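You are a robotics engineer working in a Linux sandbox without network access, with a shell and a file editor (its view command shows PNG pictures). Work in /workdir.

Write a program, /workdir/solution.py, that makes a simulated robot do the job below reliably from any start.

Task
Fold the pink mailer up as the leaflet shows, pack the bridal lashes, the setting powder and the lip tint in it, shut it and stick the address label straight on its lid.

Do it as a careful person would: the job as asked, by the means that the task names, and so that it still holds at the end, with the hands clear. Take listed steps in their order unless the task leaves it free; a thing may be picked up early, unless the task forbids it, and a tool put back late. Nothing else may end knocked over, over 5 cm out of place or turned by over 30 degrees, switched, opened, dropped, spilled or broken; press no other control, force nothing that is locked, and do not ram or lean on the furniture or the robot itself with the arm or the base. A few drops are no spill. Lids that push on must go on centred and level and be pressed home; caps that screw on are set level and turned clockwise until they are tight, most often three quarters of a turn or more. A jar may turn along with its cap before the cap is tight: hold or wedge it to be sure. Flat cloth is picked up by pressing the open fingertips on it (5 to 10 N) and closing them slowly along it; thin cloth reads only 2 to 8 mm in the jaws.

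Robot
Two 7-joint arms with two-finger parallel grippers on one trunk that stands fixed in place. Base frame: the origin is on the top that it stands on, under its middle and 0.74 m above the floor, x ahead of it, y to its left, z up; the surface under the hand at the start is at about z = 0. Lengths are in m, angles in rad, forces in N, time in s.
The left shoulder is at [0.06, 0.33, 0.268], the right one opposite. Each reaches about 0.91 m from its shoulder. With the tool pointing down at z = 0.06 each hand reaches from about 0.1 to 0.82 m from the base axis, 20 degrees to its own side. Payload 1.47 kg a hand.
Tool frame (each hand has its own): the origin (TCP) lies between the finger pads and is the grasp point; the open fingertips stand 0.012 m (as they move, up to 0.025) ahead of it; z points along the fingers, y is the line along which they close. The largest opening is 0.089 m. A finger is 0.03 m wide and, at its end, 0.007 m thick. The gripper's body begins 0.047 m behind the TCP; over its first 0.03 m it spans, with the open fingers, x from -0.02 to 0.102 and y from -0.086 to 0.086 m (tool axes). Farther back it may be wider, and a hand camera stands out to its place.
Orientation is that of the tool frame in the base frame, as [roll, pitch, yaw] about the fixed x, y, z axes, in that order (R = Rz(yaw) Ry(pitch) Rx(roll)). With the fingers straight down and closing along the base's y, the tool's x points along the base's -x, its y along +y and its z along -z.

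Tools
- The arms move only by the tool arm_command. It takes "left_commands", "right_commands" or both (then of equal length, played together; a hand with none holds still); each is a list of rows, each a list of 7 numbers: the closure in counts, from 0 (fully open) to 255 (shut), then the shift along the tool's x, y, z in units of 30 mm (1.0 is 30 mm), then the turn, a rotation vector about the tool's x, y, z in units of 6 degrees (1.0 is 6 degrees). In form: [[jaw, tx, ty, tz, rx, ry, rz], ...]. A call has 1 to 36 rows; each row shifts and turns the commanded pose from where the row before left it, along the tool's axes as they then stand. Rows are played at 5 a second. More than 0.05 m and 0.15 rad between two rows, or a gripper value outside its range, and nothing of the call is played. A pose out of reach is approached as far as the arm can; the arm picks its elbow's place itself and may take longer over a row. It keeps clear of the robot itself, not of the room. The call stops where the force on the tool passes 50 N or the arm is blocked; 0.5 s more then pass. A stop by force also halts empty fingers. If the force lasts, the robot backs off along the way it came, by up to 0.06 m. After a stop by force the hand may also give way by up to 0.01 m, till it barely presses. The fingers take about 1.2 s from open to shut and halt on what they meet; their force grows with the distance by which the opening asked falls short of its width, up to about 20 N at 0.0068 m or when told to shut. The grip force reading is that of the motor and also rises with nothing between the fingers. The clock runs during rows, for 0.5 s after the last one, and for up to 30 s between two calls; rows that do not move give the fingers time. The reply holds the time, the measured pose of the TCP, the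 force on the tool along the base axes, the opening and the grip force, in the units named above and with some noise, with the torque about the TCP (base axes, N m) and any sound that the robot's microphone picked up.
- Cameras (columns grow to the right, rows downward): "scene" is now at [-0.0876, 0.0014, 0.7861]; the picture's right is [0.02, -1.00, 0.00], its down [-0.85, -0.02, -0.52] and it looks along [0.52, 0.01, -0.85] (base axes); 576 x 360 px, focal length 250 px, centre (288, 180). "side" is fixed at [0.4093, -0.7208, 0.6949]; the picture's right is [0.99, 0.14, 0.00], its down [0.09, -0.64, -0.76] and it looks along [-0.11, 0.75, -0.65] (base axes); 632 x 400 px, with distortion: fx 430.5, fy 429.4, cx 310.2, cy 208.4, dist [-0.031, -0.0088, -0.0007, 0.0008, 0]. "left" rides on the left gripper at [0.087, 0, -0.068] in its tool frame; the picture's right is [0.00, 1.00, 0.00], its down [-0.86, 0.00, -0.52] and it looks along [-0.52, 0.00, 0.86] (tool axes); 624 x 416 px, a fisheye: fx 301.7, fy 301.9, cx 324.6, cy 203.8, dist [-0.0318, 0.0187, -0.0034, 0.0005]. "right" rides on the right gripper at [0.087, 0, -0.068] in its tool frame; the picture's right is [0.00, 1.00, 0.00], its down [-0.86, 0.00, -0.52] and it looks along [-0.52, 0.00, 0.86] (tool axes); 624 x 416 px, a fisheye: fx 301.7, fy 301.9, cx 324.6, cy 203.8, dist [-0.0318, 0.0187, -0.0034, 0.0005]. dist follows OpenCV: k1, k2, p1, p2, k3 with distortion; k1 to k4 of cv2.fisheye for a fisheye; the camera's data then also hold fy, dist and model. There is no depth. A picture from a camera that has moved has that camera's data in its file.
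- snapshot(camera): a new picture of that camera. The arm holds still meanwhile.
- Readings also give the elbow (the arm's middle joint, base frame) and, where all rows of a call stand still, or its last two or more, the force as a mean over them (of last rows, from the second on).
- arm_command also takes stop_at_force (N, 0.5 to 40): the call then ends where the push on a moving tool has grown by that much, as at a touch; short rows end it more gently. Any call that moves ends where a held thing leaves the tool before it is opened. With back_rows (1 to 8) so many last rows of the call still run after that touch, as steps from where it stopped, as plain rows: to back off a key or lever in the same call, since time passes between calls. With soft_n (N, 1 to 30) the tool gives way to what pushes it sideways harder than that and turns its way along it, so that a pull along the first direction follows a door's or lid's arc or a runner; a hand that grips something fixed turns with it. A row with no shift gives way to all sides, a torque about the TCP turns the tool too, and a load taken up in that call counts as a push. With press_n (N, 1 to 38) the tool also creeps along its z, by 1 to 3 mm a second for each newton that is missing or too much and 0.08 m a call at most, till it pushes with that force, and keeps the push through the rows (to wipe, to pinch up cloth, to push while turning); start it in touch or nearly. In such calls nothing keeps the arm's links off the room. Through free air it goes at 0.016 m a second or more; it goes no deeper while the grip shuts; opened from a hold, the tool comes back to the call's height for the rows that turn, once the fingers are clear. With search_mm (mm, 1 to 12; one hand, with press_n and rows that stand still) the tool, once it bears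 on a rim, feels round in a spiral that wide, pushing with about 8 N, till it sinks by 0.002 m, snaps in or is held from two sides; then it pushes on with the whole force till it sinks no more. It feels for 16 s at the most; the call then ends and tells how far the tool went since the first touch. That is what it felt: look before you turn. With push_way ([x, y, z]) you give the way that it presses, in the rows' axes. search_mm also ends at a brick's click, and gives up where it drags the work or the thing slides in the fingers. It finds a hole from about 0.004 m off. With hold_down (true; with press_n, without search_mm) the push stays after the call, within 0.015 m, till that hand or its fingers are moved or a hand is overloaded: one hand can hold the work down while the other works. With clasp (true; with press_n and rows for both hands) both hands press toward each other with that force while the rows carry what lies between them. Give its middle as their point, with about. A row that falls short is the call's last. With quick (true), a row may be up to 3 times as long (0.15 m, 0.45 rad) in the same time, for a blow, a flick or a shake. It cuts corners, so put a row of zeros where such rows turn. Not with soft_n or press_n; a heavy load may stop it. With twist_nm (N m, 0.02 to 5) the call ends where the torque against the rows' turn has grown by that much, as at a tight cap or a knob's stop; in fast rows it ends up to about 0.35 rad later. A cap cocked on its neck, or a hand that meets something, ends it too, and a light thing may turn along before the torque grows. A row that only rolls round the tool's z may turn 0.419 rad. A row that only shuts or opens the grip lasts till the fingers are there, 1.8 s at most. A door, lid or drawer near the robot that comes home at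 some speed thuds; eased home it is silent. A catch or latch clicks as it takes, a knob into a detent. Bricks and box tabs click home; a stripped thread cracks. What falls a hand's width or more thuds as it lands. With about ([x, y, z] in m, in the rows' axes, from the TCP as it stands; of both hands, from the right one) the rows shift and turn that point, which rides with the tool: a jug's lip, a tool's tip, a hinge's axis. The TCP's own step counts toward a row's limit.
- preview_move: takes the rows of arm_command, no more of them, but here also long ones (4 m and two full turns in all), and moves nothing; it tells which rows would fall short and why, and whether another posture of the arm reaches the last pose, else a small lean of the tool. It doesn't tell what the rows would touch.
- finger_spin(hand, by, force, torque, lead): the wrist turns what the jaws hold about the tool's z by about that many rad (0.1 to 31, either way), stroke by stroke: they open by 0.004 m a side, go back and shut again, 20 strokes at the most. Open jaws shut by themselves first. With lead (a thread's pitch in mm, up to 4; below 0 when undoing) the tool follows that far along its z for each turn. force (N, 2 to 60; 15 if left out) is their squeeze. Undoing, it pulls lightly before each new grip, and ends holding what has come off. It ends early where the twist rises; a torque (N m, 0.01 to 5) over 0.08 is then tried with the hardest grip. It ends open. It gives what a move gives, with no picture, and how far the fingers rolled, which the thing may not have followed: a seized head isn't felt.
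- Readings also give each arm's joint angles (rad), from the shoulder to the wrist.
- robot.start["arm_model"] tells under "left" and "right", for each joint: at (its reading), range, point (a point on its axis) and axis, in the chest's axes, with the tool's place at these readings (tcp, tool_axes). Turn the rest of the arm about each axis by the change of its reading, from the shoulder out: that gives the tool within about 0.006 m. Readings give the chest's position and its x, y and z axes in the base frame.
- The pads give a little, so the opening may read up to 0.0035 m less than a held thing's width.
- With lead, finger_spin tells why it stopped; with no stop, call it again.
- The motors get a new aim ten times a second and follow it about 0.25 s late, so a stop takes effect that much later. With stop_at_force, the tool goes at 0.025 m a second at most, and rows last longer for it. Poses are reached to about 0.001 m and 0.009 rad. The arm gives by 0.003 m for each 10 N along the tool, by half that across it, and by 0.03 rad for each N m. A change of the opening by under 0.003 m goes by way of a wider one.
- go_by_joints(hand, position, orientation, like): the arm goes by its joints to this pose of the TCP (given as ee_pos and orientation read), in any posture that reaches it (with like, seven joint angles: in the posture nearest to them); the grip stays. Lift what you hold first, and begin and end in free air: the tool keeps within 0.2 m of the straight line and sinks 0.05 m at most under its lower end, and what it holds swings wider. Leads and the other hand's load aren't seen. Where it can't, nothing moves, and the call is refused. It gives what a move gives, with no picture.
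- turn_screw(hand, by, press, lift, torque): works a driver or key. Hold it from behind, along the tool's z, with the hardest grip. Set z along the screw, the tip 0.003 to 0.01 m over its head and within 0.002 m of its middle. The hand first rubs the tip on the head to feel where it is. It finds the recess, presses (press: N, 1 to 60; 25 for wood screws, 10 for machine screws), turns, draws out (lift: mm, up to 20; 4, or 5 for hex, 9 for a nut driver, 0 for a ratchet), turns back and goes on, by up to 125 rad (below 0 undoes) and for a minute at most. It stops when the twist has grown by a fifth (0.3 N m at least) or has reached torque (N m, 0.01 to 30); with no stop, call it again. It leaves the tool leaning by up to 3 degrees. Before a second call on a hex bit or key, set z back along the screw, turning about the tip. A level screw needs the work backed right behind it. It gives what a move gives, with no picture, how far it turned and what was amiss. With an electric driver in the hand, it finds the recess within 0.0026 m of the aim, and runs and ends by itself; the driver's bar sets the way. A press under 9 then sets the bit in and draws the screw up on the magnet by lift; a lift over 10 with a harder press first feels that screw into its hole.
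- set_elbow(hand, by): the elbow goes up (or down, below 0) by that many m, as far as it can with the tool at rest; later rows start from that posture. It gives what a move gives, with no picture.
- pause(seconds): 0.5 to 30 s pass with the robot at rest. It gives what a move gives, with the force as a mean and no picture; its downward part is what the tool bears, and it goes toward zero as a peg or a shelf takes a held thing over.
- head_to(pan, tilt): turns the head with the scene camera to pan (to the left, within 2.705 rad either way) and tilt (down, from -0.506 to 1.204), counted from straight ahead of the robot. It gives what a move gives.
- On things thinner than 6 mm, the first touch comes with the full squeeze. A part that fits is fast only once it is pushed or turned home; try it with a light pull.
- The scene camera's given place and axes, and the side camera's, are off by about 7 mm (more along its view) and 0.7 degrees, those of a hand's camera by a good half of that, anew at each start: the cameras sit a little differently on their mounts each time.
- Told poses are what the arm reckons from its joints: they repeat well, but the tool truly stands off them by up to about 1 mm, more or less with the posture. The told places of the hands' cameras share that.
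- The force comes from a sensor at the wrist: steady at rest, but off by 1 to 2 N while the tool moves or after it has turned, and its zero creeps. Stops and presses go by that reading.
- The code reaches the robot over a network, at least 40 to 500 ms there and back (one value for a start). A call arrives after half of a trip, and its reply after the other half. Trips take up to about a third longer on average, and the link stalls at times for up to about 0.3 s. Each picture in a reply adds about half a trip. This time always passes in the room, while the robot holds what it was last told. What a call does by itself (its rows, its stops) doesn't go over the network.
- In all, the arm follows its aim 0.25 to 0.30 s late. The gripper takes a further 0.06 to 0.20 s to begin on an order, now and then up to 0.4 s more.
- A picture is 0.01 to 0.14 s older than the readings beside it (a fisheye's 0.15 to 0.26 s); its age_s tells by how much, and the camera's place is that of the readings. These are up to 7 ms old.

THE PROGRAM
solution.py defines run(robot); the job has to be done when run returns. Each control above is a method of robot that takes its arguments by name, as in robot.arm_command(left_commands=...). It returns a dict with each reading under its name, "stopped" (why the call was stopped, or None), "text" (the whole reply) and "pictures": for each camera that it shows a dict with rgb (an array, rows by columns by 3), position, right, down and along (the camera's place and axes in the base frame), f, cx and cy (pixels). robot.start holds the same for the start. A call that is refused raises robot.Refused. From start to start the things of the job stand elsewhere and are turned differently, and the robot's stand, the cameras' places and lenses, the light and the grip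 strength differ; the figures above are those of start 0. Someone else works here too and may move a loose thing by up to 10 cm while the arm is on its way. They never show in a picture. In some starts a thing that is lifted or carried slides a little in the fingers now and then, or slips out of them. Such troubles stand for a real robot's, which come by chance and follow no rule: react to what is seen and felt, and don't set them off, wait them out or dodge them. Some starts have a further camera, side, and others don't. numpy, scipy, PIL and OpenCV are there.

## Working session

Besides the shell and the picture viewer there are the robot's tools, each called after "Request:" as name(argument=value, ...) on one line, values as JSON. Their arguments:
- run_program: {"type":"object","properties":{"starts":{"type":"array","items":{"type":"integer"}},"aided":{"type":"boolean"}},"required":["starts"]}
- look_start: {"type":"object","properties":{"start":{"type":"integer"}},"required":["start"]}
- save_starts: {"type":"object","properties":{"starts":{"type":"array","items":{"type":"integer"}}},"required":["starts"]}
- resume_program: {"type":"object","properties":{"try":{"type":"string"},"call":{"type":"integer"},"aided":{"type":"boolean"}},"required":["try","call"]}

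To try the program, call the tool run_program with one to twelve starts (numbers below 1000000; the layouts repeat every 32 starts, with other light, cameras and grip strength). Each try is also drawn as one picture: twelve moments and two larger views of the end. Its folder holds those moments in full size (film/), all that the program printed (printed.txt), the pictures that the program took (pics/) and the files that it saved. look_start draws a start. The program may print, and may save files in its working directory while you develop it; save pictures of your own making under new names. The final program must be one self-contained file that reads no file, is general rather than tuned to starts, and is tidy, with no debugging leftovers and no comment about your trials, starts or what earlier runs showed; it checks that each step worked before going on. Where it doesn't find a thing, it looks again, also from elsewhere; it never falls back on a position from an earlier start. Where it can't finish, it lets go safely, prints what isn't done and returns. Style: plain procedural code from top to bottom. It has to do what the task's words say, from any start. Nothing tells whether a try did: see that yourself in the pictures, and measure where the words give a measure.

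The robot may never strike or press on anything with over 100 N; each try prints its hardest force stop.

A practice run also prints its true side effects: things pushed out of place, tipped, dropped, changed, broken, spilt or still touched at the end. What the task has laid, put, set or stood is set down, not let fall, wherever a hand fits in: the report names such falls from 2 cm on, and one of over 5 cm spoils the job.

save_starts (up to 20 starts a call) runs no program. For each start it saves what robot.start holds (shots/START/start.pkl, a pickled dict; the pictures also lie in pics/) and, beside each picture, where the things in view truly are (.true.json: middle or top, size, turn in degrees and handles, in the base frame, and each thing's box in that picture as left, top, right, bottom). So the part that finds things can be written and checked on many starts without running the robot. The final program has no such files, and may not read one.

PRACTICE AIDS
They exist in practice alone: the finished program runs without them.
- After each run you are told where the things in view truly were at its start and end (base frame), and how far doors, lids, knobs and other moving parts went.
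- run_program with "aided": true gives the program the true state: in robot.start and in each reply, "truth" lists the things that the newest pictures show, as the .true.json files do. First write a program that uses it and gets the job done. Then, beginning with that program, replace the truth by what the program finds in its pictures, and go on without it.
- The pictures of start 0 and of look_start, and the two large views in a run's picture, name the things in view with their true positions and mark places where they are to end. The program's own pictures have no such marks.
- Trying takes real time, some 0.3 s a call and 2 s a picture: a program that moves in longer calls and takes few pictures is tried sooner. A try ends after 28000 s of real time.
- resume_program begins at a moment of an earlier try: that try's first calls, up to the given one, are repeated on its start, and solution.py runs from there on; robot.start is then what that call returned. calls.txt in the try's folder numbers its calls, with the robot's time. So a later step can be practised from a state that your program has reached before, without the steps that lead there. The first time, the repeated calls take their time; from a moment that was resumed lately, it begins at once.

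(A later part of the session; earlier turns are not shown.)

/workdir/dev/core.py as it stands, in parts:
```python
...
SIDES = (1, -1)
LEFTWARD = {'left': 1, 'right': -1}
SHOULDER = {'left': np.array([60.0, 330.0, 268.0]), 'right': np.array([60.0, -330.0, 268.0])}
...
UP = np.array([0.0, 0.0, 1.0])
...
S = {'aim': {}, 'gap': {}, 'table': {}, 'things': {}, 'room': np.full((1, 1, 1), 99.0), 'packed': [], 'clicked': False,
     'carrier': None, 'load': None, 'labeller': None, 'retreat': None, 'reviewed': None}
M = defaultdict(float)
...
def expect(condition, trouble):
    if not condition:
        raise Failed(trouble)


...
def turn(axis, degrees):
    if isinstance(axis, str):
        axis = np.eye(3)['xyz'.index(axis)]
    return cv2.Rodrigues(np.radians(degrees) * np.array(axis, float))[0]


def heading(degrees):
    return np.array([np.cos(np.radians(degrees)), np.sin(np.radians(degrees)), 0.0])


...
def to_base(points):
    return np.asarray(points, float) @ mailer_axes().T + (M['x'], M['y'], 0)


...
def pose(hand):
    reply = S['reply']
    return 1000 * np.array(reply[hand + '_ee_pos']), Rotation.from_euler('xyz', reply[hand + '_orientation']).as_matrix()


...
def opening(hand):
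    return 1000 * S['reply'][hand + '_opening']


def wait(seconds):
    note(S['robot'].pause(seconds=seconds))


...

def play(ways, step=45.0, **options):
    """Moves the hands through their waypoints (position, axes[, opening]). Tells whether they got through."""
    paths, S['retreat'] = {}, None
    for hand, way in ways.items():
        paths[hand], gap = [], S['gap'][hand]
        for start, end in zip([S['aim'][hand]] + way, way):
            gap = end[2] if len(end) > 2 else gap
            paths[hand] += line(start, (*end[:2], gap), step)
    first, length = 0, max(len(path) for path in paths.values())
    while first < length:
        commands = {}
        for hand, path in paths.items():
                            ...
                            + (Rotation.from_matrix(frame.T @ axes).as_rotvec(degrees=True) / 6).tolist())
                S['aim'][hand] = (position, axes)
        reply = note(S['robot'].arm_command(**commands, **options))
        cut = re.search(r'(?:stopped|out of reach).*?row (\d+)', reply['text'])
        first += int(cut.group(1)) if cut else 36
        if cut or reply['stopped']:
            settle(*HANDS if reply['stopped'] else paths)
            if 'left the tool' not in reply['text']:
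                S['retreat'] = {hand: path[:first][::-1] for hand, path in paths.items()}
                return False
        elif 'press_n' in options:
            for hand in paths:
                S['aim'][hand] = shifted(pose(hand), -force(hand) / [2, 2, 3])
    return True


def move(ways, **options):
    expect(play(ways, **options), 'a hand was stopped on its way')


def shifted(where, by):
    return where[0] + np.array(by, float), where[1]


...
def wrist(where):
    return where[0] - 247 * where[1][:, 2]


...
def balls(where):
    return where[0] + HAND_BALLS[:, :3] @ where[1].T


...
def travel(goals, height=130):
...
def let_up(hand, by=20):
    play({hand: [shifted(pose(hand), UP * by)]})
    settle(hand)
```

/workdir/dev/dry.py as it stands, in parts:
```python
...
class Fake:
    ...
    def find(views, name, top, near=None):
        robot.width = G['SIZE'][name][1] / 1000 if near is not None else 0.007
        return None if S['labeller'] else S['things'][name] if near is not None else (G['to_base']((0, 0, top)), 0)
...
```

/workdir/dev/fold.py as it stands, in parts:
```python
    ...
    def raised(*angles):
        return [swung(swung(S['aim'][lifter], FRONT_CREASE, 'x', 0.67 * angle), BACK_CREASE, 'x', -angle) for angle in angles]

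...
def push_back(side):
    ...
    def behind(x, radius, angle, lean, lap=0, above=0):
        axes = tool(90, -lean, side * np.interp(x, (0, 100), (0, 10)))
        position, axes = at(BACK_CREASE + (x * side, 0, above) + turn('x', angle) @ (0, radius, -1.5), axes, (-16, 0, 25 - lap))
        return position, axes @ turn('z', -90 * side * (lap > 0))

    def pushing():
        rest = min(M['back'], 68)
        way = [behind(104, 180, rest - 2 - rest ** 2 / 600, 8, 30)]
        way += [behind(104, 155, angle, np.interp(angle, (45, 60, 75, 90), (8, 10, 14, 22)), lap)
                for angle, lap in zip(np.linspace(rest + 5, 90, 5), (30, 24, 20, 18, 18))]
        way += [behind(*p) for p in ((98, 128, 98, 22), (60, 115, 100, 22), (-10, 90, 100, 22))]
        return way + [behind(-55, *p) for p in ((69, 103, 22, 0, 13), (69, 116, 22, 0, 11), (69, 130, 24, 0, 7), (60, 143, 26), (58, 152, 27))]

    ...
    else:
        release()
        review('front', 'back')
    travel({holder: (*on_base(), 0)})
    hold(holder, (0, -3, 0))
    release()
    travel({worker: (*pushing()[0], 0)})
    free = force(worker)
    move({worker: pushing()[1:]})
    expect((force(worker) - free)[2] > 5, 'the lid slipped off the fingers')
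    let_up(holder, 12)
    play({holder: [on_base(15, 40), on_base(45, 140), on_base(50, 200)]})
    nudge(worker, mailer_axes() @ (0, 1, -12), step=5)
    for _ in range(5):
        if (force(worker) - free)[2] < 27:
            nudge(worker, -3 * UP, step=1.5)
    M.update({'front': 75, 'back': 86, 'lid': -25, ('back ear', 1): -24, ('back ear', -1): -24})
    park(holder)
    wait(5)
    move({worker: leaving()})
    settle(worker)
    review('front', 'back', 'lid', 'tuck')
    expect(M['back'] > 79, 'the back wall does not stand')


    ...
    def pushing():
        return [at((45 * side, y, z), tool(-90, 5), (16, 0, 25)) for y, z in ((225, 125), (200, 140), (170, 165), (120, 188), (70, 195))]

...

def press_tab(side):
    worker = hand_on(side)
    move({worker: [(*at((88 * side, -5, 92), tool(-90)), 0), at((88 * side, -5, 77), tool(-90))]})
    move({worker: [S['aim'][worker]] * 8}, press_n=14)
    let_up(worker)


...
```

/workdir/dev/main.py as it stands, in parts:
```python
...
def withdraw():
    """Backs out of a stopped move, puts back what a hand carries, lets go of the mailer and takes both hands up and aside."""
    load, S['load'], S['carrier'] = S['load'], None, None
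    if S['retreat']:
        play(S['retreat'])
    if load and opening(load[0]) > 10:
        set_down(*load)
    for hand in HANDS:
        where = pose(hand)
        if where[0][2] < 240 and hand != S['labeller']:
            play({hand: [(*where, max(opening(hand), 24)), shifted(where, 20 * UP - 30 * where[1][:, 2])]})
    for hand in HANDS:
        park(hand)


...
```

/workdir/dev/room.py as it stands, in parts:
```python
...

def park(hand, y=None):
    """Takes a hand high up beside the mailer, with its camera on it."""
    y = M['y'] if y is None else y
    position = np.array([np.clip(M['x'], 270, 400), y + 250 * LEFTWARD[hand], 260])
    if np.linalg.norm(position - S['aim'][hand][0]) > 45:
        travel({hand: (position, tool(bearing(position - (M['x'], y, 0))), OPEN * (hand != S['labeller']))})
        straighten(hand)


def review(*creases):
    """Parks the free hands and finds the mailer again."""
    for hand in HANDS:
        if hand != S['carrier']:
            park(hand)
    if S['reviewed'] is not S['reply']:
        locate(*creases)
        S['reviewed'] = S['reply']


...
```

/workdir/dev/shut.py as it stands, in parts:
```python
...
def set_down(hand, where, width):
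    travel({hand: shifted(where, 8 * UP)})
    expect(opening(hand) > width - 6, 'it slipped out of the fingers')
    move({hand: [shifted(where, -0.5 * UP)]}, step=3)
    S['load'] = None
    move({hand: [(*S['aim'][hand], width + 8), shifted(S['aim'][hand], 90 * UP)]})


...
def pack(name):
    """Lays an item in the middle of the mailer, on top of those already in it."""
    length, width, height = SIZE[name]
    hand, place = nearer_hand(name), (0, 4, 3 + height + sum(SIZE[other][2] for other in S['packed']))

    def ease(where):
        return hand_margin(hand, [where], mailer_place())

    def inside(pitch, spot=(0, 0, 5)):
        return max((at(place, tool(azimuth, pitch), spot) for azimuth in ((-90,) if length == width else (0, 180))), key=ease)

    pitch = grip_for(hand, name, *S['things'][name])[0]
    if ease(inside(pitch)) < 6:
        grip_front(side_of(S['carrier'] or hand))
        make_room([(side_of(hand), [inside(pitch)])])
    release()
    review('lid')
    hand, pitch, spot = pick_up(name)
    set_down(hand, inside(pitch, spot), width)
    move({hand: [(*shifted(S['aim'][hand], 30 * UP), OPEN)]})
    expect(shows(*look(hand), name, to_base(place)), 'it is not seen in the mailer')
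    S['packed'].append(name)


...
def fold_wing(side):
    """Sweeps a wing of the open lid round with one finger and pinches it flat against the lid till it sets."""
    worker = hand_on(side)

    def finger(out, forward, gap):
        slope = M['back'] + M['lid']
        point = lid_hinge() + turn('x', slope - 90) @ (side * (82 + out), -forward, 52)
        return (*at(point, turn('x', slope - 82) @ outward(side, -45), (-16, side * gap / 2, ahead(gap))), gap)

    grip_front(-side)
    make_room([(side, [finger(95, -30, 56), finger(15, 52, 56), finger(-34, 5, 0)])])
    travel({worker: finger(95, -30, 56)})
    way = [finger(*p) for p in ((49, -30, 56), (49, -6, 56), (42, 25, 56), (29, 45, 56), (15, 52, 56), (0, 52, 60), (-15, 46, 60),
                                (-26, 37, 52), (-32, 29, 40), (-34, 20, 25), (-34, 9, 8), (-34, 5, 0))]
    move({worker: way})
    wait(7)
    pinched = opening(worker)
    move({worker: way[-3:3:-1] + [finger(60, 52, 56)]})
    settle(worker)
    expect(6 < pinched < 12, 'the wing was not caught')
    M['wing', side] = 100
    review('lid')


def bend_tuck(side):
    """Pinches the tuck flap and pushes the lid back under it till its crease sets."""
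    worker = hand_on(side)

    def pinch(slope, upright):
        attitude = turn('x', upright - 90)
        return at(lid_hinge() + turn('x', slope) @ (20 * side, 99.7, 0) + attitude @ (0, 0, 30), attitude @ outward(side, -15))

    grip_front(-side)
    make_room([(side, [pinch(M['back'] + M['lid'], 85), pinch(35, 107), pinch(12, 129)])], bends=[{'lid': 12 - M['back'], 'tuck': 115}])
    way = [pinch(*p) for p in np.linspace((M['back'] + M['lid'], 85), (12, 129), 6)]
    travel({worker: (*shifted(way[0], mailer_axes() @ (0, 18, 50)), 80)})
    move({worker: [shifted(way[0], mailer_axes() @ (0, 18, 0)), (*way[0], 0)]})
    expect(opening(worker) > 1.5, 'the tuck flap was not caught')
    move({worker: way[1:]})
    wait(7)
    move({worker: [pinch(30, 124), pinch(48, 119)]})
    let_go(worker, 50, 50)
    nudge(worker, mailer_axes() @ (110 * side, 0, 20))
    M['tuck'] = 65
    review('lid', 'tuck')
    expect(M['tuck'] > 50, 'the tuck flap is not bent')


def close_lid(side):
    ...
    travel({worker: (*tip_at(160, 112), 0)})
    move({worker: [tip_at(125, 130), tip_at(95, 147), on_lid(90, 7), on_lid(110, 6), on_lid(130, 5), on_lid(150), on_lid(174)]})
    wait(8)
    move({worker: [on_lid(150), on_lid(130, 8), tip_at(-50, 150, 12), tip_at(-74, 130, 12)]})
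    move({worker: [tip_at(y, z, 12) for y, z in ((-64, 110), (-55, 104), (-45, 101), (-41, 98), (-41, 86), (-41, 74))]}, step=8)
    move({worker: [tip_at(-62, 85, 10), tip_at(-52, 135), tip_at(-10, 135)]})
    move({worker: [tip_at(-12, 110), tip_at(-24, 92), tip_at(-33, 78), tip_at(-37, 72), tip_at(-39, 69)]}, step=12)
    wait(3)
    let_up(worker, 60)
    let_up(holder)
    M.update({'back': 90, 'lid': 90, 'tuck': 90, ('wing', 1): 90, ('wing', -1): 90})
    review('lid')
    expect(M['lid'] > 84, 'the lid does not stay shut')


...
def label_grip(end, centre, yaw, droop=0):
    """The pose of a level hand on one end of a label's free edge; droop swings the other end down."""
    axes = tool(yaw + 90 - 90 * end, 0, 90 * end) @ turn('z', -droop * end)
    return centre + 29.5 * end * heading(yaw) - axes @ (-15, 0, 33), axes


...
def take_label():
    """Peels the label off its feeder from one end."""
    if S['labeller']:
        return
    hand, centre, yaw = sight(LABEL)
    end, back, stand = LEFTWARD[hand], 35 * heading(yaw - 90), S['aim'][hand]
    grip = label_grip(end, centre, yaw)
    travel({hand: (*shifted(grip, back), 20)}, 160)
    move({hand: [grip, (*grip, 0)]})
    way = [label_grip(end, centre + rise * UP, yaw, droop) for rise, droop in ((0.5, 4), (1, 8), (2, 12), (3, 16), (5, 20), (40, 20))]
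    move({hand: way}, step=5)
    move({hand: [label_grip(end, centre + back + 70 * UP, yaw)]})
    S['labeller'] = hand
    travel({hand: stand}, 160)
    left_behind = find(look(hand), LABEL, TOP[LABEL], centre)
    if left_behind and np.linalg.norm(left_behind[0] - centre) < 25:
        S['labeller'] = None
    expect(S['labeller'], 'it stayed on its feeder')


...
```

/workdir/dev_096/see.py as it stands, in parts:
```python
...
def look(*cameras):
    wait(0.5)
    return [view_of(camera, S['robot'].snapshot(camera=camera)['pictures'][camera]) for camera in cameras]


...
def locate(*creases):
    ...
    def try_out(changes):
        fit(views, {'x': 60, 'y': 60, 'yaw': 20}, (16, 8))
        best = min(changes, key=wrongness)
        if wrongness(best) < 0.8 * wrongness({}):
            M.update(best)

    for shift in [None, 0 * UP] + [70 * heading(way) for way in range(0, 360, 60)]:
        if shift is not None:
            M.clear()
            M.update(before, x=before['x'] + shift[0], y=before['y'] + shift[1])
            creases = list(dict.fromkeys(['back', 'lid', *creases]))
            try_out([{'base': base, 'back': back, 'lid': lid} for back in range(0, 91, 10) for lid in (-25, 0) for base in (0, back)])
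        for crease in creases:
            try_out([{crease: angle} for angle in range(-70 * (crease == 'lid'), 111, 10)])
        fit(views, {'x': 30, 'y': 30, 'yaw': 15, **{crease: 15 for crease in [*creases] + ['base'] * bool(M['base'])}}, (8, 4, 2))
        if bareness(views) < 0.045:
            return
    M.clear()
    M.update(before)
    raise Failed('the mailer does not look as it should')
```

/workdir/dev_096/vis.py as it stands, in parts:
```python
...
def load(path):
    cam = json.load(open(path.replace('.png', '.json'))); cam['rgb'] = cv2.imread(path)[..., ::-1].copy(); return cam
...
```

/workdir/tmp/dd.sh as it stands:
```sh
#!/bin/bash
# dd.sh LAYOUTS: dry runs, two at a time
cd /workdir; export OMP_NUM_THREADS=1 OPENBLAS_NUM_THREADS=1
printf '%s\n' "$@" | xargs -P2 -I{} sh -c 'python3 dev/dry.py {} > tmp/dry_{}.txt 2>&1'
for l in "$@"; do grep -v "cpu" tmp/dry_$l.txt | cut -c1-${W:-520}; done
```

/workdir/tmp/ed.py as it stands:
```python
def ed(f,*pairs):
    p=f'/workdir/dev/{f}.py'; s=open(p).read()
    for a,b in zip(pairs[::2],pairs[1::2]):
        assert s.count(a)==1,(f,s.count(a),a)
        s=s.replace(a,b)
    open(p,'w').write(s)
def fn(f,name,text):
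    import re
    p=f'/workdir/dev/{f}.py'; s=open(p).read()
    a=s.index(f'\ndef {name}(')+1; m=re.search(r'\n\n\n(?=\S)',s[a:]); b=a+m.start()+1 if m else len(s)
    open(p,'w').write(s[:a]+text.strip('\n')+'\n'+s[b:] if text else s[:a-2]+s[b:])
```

View /workdir/tmp/o.png

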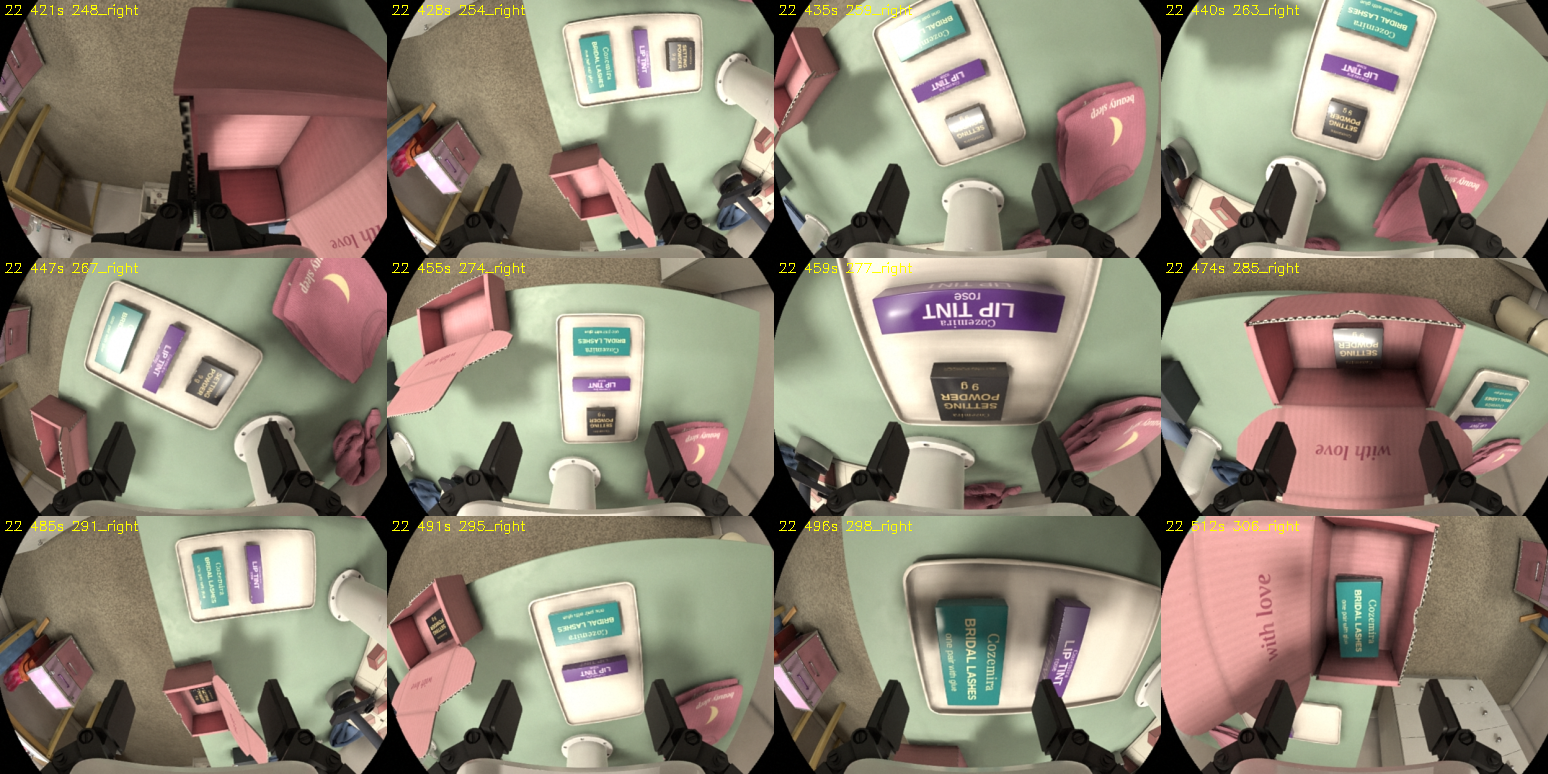

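```bash
cd /workdir; cat > tmp/e.py <<'E'
exec(open('tmp/ed.py').read())
ed('core',"""                S['retreat'] = {hand: path[:first][::-1] for hand, path in paths.items()}
""","""                S['retreat'] = {hand: way_back(hand, [starts[hand]] + path[:first]) for hand, path in paths.items()}
""","    paths, S['retreat'] = {}, None\n","    paths, starts, S['retreat'] = {}, dict(S['aim']), None\n",
"def play(ways,",'''def way_back(hand, path):
    """The way that a stopped hand came, backward from where it stands."""
    reached = np.argmin([abs(balls(where) - balls(pose(hand))).sum() for where in path])
    return path[:max(reached, 1)][::-1]


def play(ways,''')
ed('see',"""            creases = list(dict.fromkeys(['back', 'lid', *creases]))
            try_out([{'base': base, 'back': back, 'lid': lid} for back in range(0, 91, 10) for lid in (-25, 0) for base in (0, back)])
""","""            loose = not any(M['outer', side] for side in SIDES)
            creases = list(dict.fromkeys(['back'] * loose + ['lid', *creases]))
            if loose:
                try_out([{'base': base, 'back': back, 'lid': lid} for back in range(0, 91, 10) for lid in (-25, 0) for base in (0, back)])
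""")
ed('room',"def park(hand, y=None):","def park(hand, y=None, height=130):","OPEN * (hand != S['labeller']))})","OPEN * (hand != S['labeller']))}, height)")
ed('main',"        park(hand)\n","        park(hand, height=260)\n")
ed('fold',"""        return position, axes @ turn('z', -90 * side * (lap > 0))""",
"""        # The hand is edge-on beside the lid, and it crosses the wing's crease with its leading corner raised.
        return position, axes @ turn('z', side * (-90 if lap else 20 * (x > 0)))""",
"    move({worker: pushing()[1:]})\n","    move({worker: pushing()[1:]}, step=15)\n",
"    review('front', 'back', 'lid', 'tuck')\n","    review('front', 'back', 'lid')\n",
"""    press_tab(side)
    review('back', 'lid')
""","""    press_tab(side)
    M['back'] = 86
    review('lid')
""")
ed('shut',"""    set_down(hand, inside(pitch, spot), width)
""","""    travel({hand: shifted(inside(pitch, spot), (100 - place[2]) * UP)})
    held = find(look(hand), name, 100, to_base(place))
    slid = np.clip((held[0] - to_base((0, 4, 100))) @ S['aim'][hand][1][:, 0], -25, 25) if held else 0
    set_down(hand, inside(pitch, spot + (slid * (abs(slid) > 8), 0, 0)), width)
""",
"    travel({hand: shifted(where, 8 * UP)})\n    expect(opening","    move({hand: [shifted(where, 75 * UP), shifted(where, 8 * UP)]})\n    expect(opening",
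"""((49, -30, 56), (49, -6, 56), (42, 25, 56), (29, 45, 56), (15, 52, 56), (0, 52, 60), (-15, 46, 60),
                                (-26, 37, 52),""","""((49, -30, 56), (49, -6, 56), (45, 31, 60), (33, 52, 68), (17, 61, 72), (0, 62, 74), (-15, 52, 66),
                                (-26, 39, 54),""",
"finger(15, 52, 56), finger(-34","finger(17, 61, 72), finger(-34","[finger(60, 52, 56)]","[finger(60, 61, 72)]",
"expect(6 < pinched < 12,","expect(pinched > 6,",
"""    move({worker: way[1:]})
    wait(7)
""","""    move({worker: way[1:]})
    wait(7)
    expect(opening(worker) > 1.5, 'the tuck flap slipped out of the fingers')
""",
"""    M['tuck'] = 65
    review('lid', 'tuck')
    expect(M['tuck'] > 50, 'the tuck flap is not bent')
""","""    M.update(lid=-39, tuck=66)
""",
"""    review('lid', 'tuck')
    if M['lid'] < 0:""","""    review('lid')
    if M['lid'] < 0:""",
"""    let_up(worker, 60)
    let_up(holder)
""","""    let_up(worker, 60)
    park(worker, height=220)
    let_up(holder)
""",
"""    end, back, stand = LEFTWARD[hand], 35 * heading(yaw - 90), S['aim'][hand]
    grip = label_grip(end, centre, yaw)
    travel({hand: (*shifted(grip, back), 20)}, 160)""","""    end, stand = LEFTWARD[hand], S['aim'][hand]
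    grip = label_grip(end, centre, yaw)
    aside = 35 * heading(yaw - 90) if np.linalg.norm(wrist(grip) - SHOULDER[hand]) < 610 else 26 * end * heading(yaw)
    travel({hand: (*shifted(grip, aside), 20)}, 160)""","centre + back + 70 * UP","centre + aside + 70 * UP")
ed('main',"""        set_down(*load)
""","""        travel({load[0]: shifted(load[1], 75 * UP)})
        set_down(*load)
""")
E
python3 tmp/e.py && python3 dev/mk.py && W=600 tmp/dd.sh 12 5 24 19 9 15
```

```text
12 edge 485 t519 lever_[369,55,95:14] push_b[399,55,90:14] fold_e[439,105,75:14] right_[449,85,80:14] roll_s[449,55,85:14] fold_e[449,-15,100:14] roll_s[14] fold_w[14] fold_w[449,-75,80:14] bend_t[14] close_[419,-75,85:14] presen[339,-5,105:13] 
     r.fold_e272:j3=151 r.fold_e274:j3=151
5 edge 485 t520 lever_[375,-41,88:14] push_b[405,-41,73:13] fold_e[455,9,78:13] right_[14] roll_s[455,-31,88:13] fold_e[455,-101,103:13] roll_s[9] fold_w[14] fold_w[455,-161,88:13] bend_t[14] close_[425,-161,88:14] presen[345,-81,113:14] 
     l.fold_e272:j3=152 l.fold_e274:j3=153 l.fold_e272:j3=186 l.fold_e274:j3=186 l.roll_s313:j3=152 l.roll_s316:j3=150 l.roll_s320:j3=162 l.roll_s323:j3=164 l.let_go16:j3=161 l.press_330:j3=159 l.press_331:j3=159 l.press_332:j3=159 l.park10:j3=166
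24 edge 395 t502 lever_[375,37,93:14] push_b[355,37,88:6] fold_e[365,127,88:13] right_[365,117,88:11] roll_s[14] fold_e[335,27,68:14] roll_s[14] fold_w[355,17,108:13] fold_w[355,17,68:13] bend_t[14] close_[335,17,88:13] presen[325,27,98:12] 
    
19 edge inf t718 lift_l[201,84,-50:0]{r1.0room-1 l0.1room-1 card-1} lever_[261,84,-75:5] push_b[231,74,-70:-7]{r1.0room-8 l0.18room-8 l0.20room-5} fold_e[311,-116,-85:0]{l0.5j70 l0.4j71 l0.0room4} right_[271,-66,-45:12] roll_s[331,-126,-80:13] fold_e[351,-136,-80:14] roll_s[341,84,-100:12] fold_w[291,74,-80:14] fold_w[281,74,-85:12] bend_t[301,-56,-75:11] close_[301,-56,-90:12] presen[331,-96,15:11] 
     r.roll_s314:j4=180 r.roll_s318:j4=180 r.let_go16:jump=67
9 edge inf t708 lift_l[168,-146,-94:6] lever_[268,-76,-104:12] push_b[238,-76,-119:6] fold_e[318,124,-89:3]{r0.5j73 r0.4j74 r0.0room5} right_[288,54,-134:12] roll_s[328,124,-99:12] fold_e[338,124,-104:12] roll_s[358,-86,-79:12] fold_w[328,-116,-94:14] fold_w[328,-116,-89:14] bend_t[318,4,-109:12] close_[308,4,-94:12] presen[268,-36,31:12] 
     l.roll_s314:j4=181 l.roll_s318:j4=180 l.bend_t135:jump=100 l.let_go16:j5=189 l.bend_t140:j5=213
15 edge 485 t509 lever_[372,54,94:13] push_b[8] fold_e[432,114,74:14] right_[452,94,84:14] roll_s[8] fold_e[452,-26,89:14] roll_s[14] fold_w[452,-26,94:14] fold_w[452,-56,79:14] bend_t[14] close_[422,-56,89:14] presen[372,-26,114:12] 
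    
```

```bash
cd /workdir && ls && wc -l dev/*.py solution.py
```

```text
__pycache__
dev
dev_091
dev_096
old
pics
runs
shots
solution.py
start0
tmp
    26 dev/arm.py
   321 dev/core.py
   102 dev/dbg.py
   130 dev/dry.py
   346 dev/fold.py
    63 dev/main.py
    18 dev/mk.py
    13 dev/off.py
   175 dev/room.py
   249 dev/see.py
   280 dev/shut.py
    46 dev/vis.py
  1537 solution.py
  3306 total
```

Request:
run_program(starts=[1,5,12,15,4,21,25,27,8,11,16,29], aided=true)

```text
start 1: the program ran to its end; ended at 705 s after 388 calls; force stops 0; side effects: none; picture: runs/099_start1/film.png
truly, at the start (base frame, m): pink mailer middle [0.281, -0.053, 0.002], turned 103.0 degrees; bridal lashes middle [0.375, -0.383, 0.013], turned 89.0 degrees; pink mailer inside top [0.277, -0.053, 0.003], turned 103.0 degrees; setting powder middle [0.219, -0.381, 0.013], turned 89.0 degrees; lip tint middle [0.297, -0.382, 0.014], turned 89.0 degrees; address label middle [0.398, 0.292, 0.076], turned 61.0 degrees; folded pyjama top middle [0.075, -0.622, 0.031], turned 90.0 degrees; folded pyjama top middle [0.078, -0.616, 0.01], turned 89.0 degrees; pink mailer front wall middle [0.365, -0.034, 0.002], turned to 0.0 degrees (shut 90.0, open 0.0); pink mailer right front ear middle [0.339, 0.076, 0.002], turned to -0.0 degrees (shut 90.0, open 0.0); pink mailer left front ear middle [0.388, -0.144, 0.002], turned to -0.0 degrees (shut 90.0, open 0.0); pink mailer right outer wall middle [0.253, 0.072, 0.002], turned to -0.0 degrees (shut 90.0, open 0.0); pink mailer left outer wall middle [0.309, -0.178, 0.002], turned to -0.0 degrees (shut 90.0, open 0.0); pink mailer right wall top middle [0.245, 0.109, 0.002], turned to -0.0 degrees (shut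 90.0, open 0.0); pink mailer left wall top middle [0.317, -0.214, 0.002], turned to -0.0 degrees (shut 90.0, open 0.0); pink mailer right inner wall middle [0.237, 0.145, 0.002], turned to -0.0 degrees (shut 90.0, open 0.0)
truly, at the end (base frame, m): pink mailer middle [0.342, -0.056, 0.002], turned 109.0 degrees; bridal lashes middle [0.342, -0.063, 0.029], turned -68.0 degrees; pink mailer inside top [0.339, -0.058, 0.003], turned 109.0 degrees; setting powder middle [0.331, -0.086, 0.012], turned 109.0 degrees; lip tint middle [0.339, -0.06, 0.046], turned -71.0 degrees; address label middle [0.336, -0.052, 0.07], turned 110.0 degrees; pink mailer left wall top middle [0.372, -0.141, 0.071], turned to 89.9 degrees (shut 90.0, open 0.0); pink mailer right wall top middle [0.313, 0.029, 0.071], turned to 90.5 degrees (shut 90.0, open 0.0); label feeder middle [0.345, 0.322, 0.038], turned 61.0 degrees; order tray middle [0.295, -0.382, 0.006], turned 89.0 degrees; pink mailer right front ear middle [0.34, 0.038, 0.035], turned to 90.0 degrees (shut 90.0, open 0.0); pink mailer left back ear middle [0.346, -0.15, 0.034], turned to 90.0 degrees (shut 90.0, open 0.0); pink mailer left outer wall middle [0.373, -0.145, 0.036], turned to 89.6 degrees (shut 90.0, open 0.0); pink mailer right outer wall middle [0.311, 0.032, 0.036], turned to 89.6 degrees (shut 90.0, open 0.0); pink mailer left lid wing middle [0.366, -0.129, 0.044], turned to 102.8 degrees (shut 90.0, open 0.0); pink mailer left inner wall middle [0.371, -0.138, 0.037], turned to 89.5 degrees (shut 90.0, open 0.0)
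truly, parts that move: pink mailer front wall turns from 90 (shut) to 0 (open) degrees: 0 at the start, 0 to 136.2 on the way, 89.2 at the end; pink mailer right front ear turns from 90 (shut) to 0 (open) degrees: -0 at the start, -3.1 to 161.9 on the way, 90 at the end; pink mailer left front ear turns from 90 (shut) to 0 (open) degrees: -0 at the start, -3.1 to 158.7 on the way, 89.8 at the end; pink mailer right outer wall turns from 90 (shut) to 0 (open) degrees: -0 at the start, -0 to 90.4 on the way, 89.6 at the end; pink mailer left outer wall turns from 90 (shut) to 0 (open) degrees: -0 at the start, -0 to 90.4 on the way, 89.6 at the end; pink mailer right wall top turns from 90 (shut) to 0 (open) degrees: -0 at the start, -0 to 93 on the way, 90.5 at the end; pink mailer left wall top turns from 90 (shut) to 0 (open) degrees: -0 at the start, -0 to 94 on the way, 89.9 at the end; pink mailer right inner wall turns from 90 (shut) to 0 (open) degrees: -0 at the start, -0 to 98.8 on the way, 88.9 at the end
The mailer is folded, packed, shut and labelled.

start 5: the program ran to its end; ended at 817 s after 388 calls; force stops 0; side effects: none; picture: runs/099_start5/film.png
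truly, at the start (base frame, m): pink mailer middle [0.275, -0.071, 0.002], turned 62.0 degrees; bridal lashes middle [0.371, -0.386, 0.013], turned 91.0 degrees; pink mailer inside top [0.272, -0.069, 0.003], turned 62.0 degrees; setting powder middle [0.215, -0.388, 0.013], turned 91.0 degrees; lip tint middle [0.293, -0.387, 0.014], turned 91.0 degrees; address label middle [0.407, 0.29, 0.076], turned 94.0 degrees; folded pyjama top middle [0.075, -0.622, 0.031], turned 90.0 degrees; folded pyjama top middle [0.078, -0.616, 0.01], turned 89.0 degrees; pink mailer right front ear middle [0.402, -0.01, 0.002], turned to -0.0 degrees (shut 90.0, open 0.0); pink mailer right wall top middle [0.352, 0.076, 0.002], turned to -0.0 degrees (shut 90.0, open 0.0); pink mailer right outer wall middle [0.334, 0.043, 0.002], turned to -0.0 degrees (shut 90.0, open 0.0); pink mailer right inner wall middle [0.369, 0.109, 0.002], turned to -0.0 degrees (shut 90.0, open 0.0); pink mailer front wall middle [0.351, -0.111, 0.002], turned to 0.0 degrees (shut 90.0, open 0.0); pink mailer right back ear middle [0.252, 0.068, 0.002], turned to 0.0 degrees (shut 90.0, open 0.0); pink mailer back wall middle [0.199, -0.031, 0.002], turned to -0.0 degrees (shut 90.0, open 0.0); pink mailer left front ear middle [0.298, -0.21, 0.002], turned to -0.0 degrees (shut 90.0, open 0.0)
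truly, at the end (base frame, m): pink mailer middle [0.358, -0.096, 0.002], turned 115.0 degrees; bridal lashes middle [0.356, -0.098, 0.029], turned -65.0 degrees; pink mailer inside top [0.355, -0.098, 0.003], turned 115.0 degrees; setting powder middle [0.352, -0.102, 0.012], turned 115.0 degrees; lip tint middle [0.356, -0.1, 0.047], turned -65.0 degrees; address label middle [0.349, -0.09, 0.07], turned 117.0 degrees; pink mailer right wall top middle [0.32, -0.014, 0.07], turned to 91.4 degrees (shut 90.0, open 0.0); pink mailer left wall top middle [0.396, -0.178, 0.071], turned to 90.6 degrees (shut 90.0, open 0.0); label feeder middle [0.346, 0.286, 0.038], turned 94.0 degrees; order tray middle [0.291, -0.387, 0.006], turned 91.0 degrees; pink mailer right front ear middle [0.347, -0.002, 0.035], turned to 89.7 degrees (shut 90.0, open 0.0); pink mailer left back ear middle [0.371, -0.19, 0.034], turned to 90.0 degrees (shut 90.0, open 0.0); pink mailer right outer wall middle [0.319, -0.011, 0.036], turned to 89.6 degrees (shut 90.0, open 0.0); pink mailer left outer wall middle [0.398, -0.181, 0.036], turned to 89.6 degrees (shut 90.0, open 0.0); pink mailer right inner wall middle [0.322, -0.018, 0.037], turned to 88.0 degrees (shut 90.0, open 0.0); pink mailer right lid wing middle [0.324, -0.028, 0.044], turned to 102.9 degrees (shut 90.0, open 0.0)
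truly, parts that move: pink mailer right front ear turns from 90 (shut) to 0 (open) degrees: -0 at the start, -5.7 to 156.9 on the way, 89.7 at the end; pink mailer right wall top turns from 90 (shut) to 0 (open) degrees: -0 at the start, -0 to 93.7 on the way, 91.4 at the end; pink mailer right outer wall turns from 90 (shut) to 0 (open) degrees: -0 at the start, -0 to 90.4 on the way, 89.6 at the end; pink mailer right inner wall turns from 90 (shut) to 0 (open) degrees: -0 at the start, -0 to 104.6 on the way, 88 at the end; pink mailer front wall turns from 90 (shut) to 0 (open) degrees: 0 at the start, 0 to 137.8 on the way, 89.2 at the end; pink mailer right back ear turns from 90 (shut) to 0 (open) degrees: 0 at the start, -71.3 to 165.5 on the way, 89.8 at the end; pink mailer back wall turns from 90 (shut) to 0 (open) degrees: -0 at the start, -0 to 160.4 on the way, 91.1 at the end; pink mailer left front ear turns from 90 (shut) to 0 (open) degrees: -0 at the start, -5.7 to 163.3 on the way, 89.9 at the end
The mailer is folded, packed, shut and labelled.

start 12: the program ran to its end; ended at 834 s after 393 calls; force stops 0; side effects: none; picture: runs/099_start12/film.png
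truly, at the start (base frame, m): pink mailer middle [0.299, 0.085, 0.002], turned 110.0 degrees; bridal lashes middle [0.375, -0.29, 0.013], turned 90.0 degrees; pink mailer inside top [0.295, 0.083, 0.003], turned 110.0 degrees; setting powder middle [0.219, -0.29, 0.013], turned 90.0 degrees; lip tint middle [0.297, -0.29, 0.014], turned 90.0 degrees; address label middle [0.405, 0.376, 0.076], turned 87.0 degrees; pink mailer left inner wall middle [0.368, -0.106, 0.002], turned to -0.0 degrees (shut 90.0, open 0.0); pink mailer front wall middle [0.38, 0.114, 0.002], turned to 0.0 degrees (shut 90.0, open 0.0); pink mailer left wall top middle [0.356, -0.072, 0.002], turned to -0.0 degrees (shut 90.0, open 0.0); pink mailer right front ear middle [0.341, 0.219, 0.002], turned to -0.0 degrees (shut 90.0, open 0.0); pink mailer left outer wall middle [0.343, -0.036, 0.002], turned to -0.0 degrees (shut 90.0, open 0.0); pink mailer left front ear middle [0.417, 0.007, 0.002], turned to -0.0 degrees (shut 90.0, open 0.0); order tray middle [0.295, -0.29, 0.006], turned 90.0 degrees; pink mailer left back ear middle [0.258, -0.05, 0.002], turned to 0.0 degrees (shut 90.0, open 0.0); pink mailer right outer wall middle [0.256, 0.205, 0.002], turned to -0.0 degrees (shut 90.0, open 0.0); pink mailer back wall middle [0.218, 0.055, 0.002], turned to -0.0 degrees (shut 90.0, open 0.0)
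truly, at the end (base frame, m): pink mailer middle [0.361, 0.011, 0.002], turned 105.0 degrees; bridal lashes middle [0.36, -0.008, 0.029], turned 107.0 degrees; pink mailer inside top [0.357, 0.01, 0.003], turned 105.0 degrees; setting powder middle [0.353, -0.007, 0.012], turned 110.0 degrees; lip tint middle [0.36, -0.005, 0.047], turned 107.0 degrees; address label middle [0.354, 0.016, 0.07], turned 106.0 degrees; pink mailer left wall top middle [0.384, -0.076, 0.071], turned to 85.2 degrees (shut 90.0, open 0.0); pink mailer right wall top middle [0.338, 0.098, 0.07], turned to 91.2 degrees (shut 90.0, open 0.0); label feeder middle [0.344, 0.379, 0.038], turned 87.0 degrees; order tray middle [0.295, -0.29, 0.006], turned 90.0 degrees; pink mailer right front ear middle [0.366, 0.105, 0.035], turned to 89.7 degrees (shut 90.0, open 0.0); pink mailer left back ear middle [0.356, -0.083, 0.034], turned to 90.0 degrees (shut 90.0, open 0.0); pink mailer left outer wall middle [0.385, -0.08, 0.036], turned to 89.6 degrees (shut 90.0, open 0.0); pink mailer right outer wall middle [0.337, 0.101, 0.036], turned to 89.6 degrees (shut 90.0, open 0.0); pink mailer left inner wall middle [0.383, -0.073, 0.037], turned to 94.2 degrees (shut 90.0, open 0.0); pink mailer left lid wing middle [0.378, -0.064, 0.044], turned to 102.2 degrees (shut 90.0, open 0.0)
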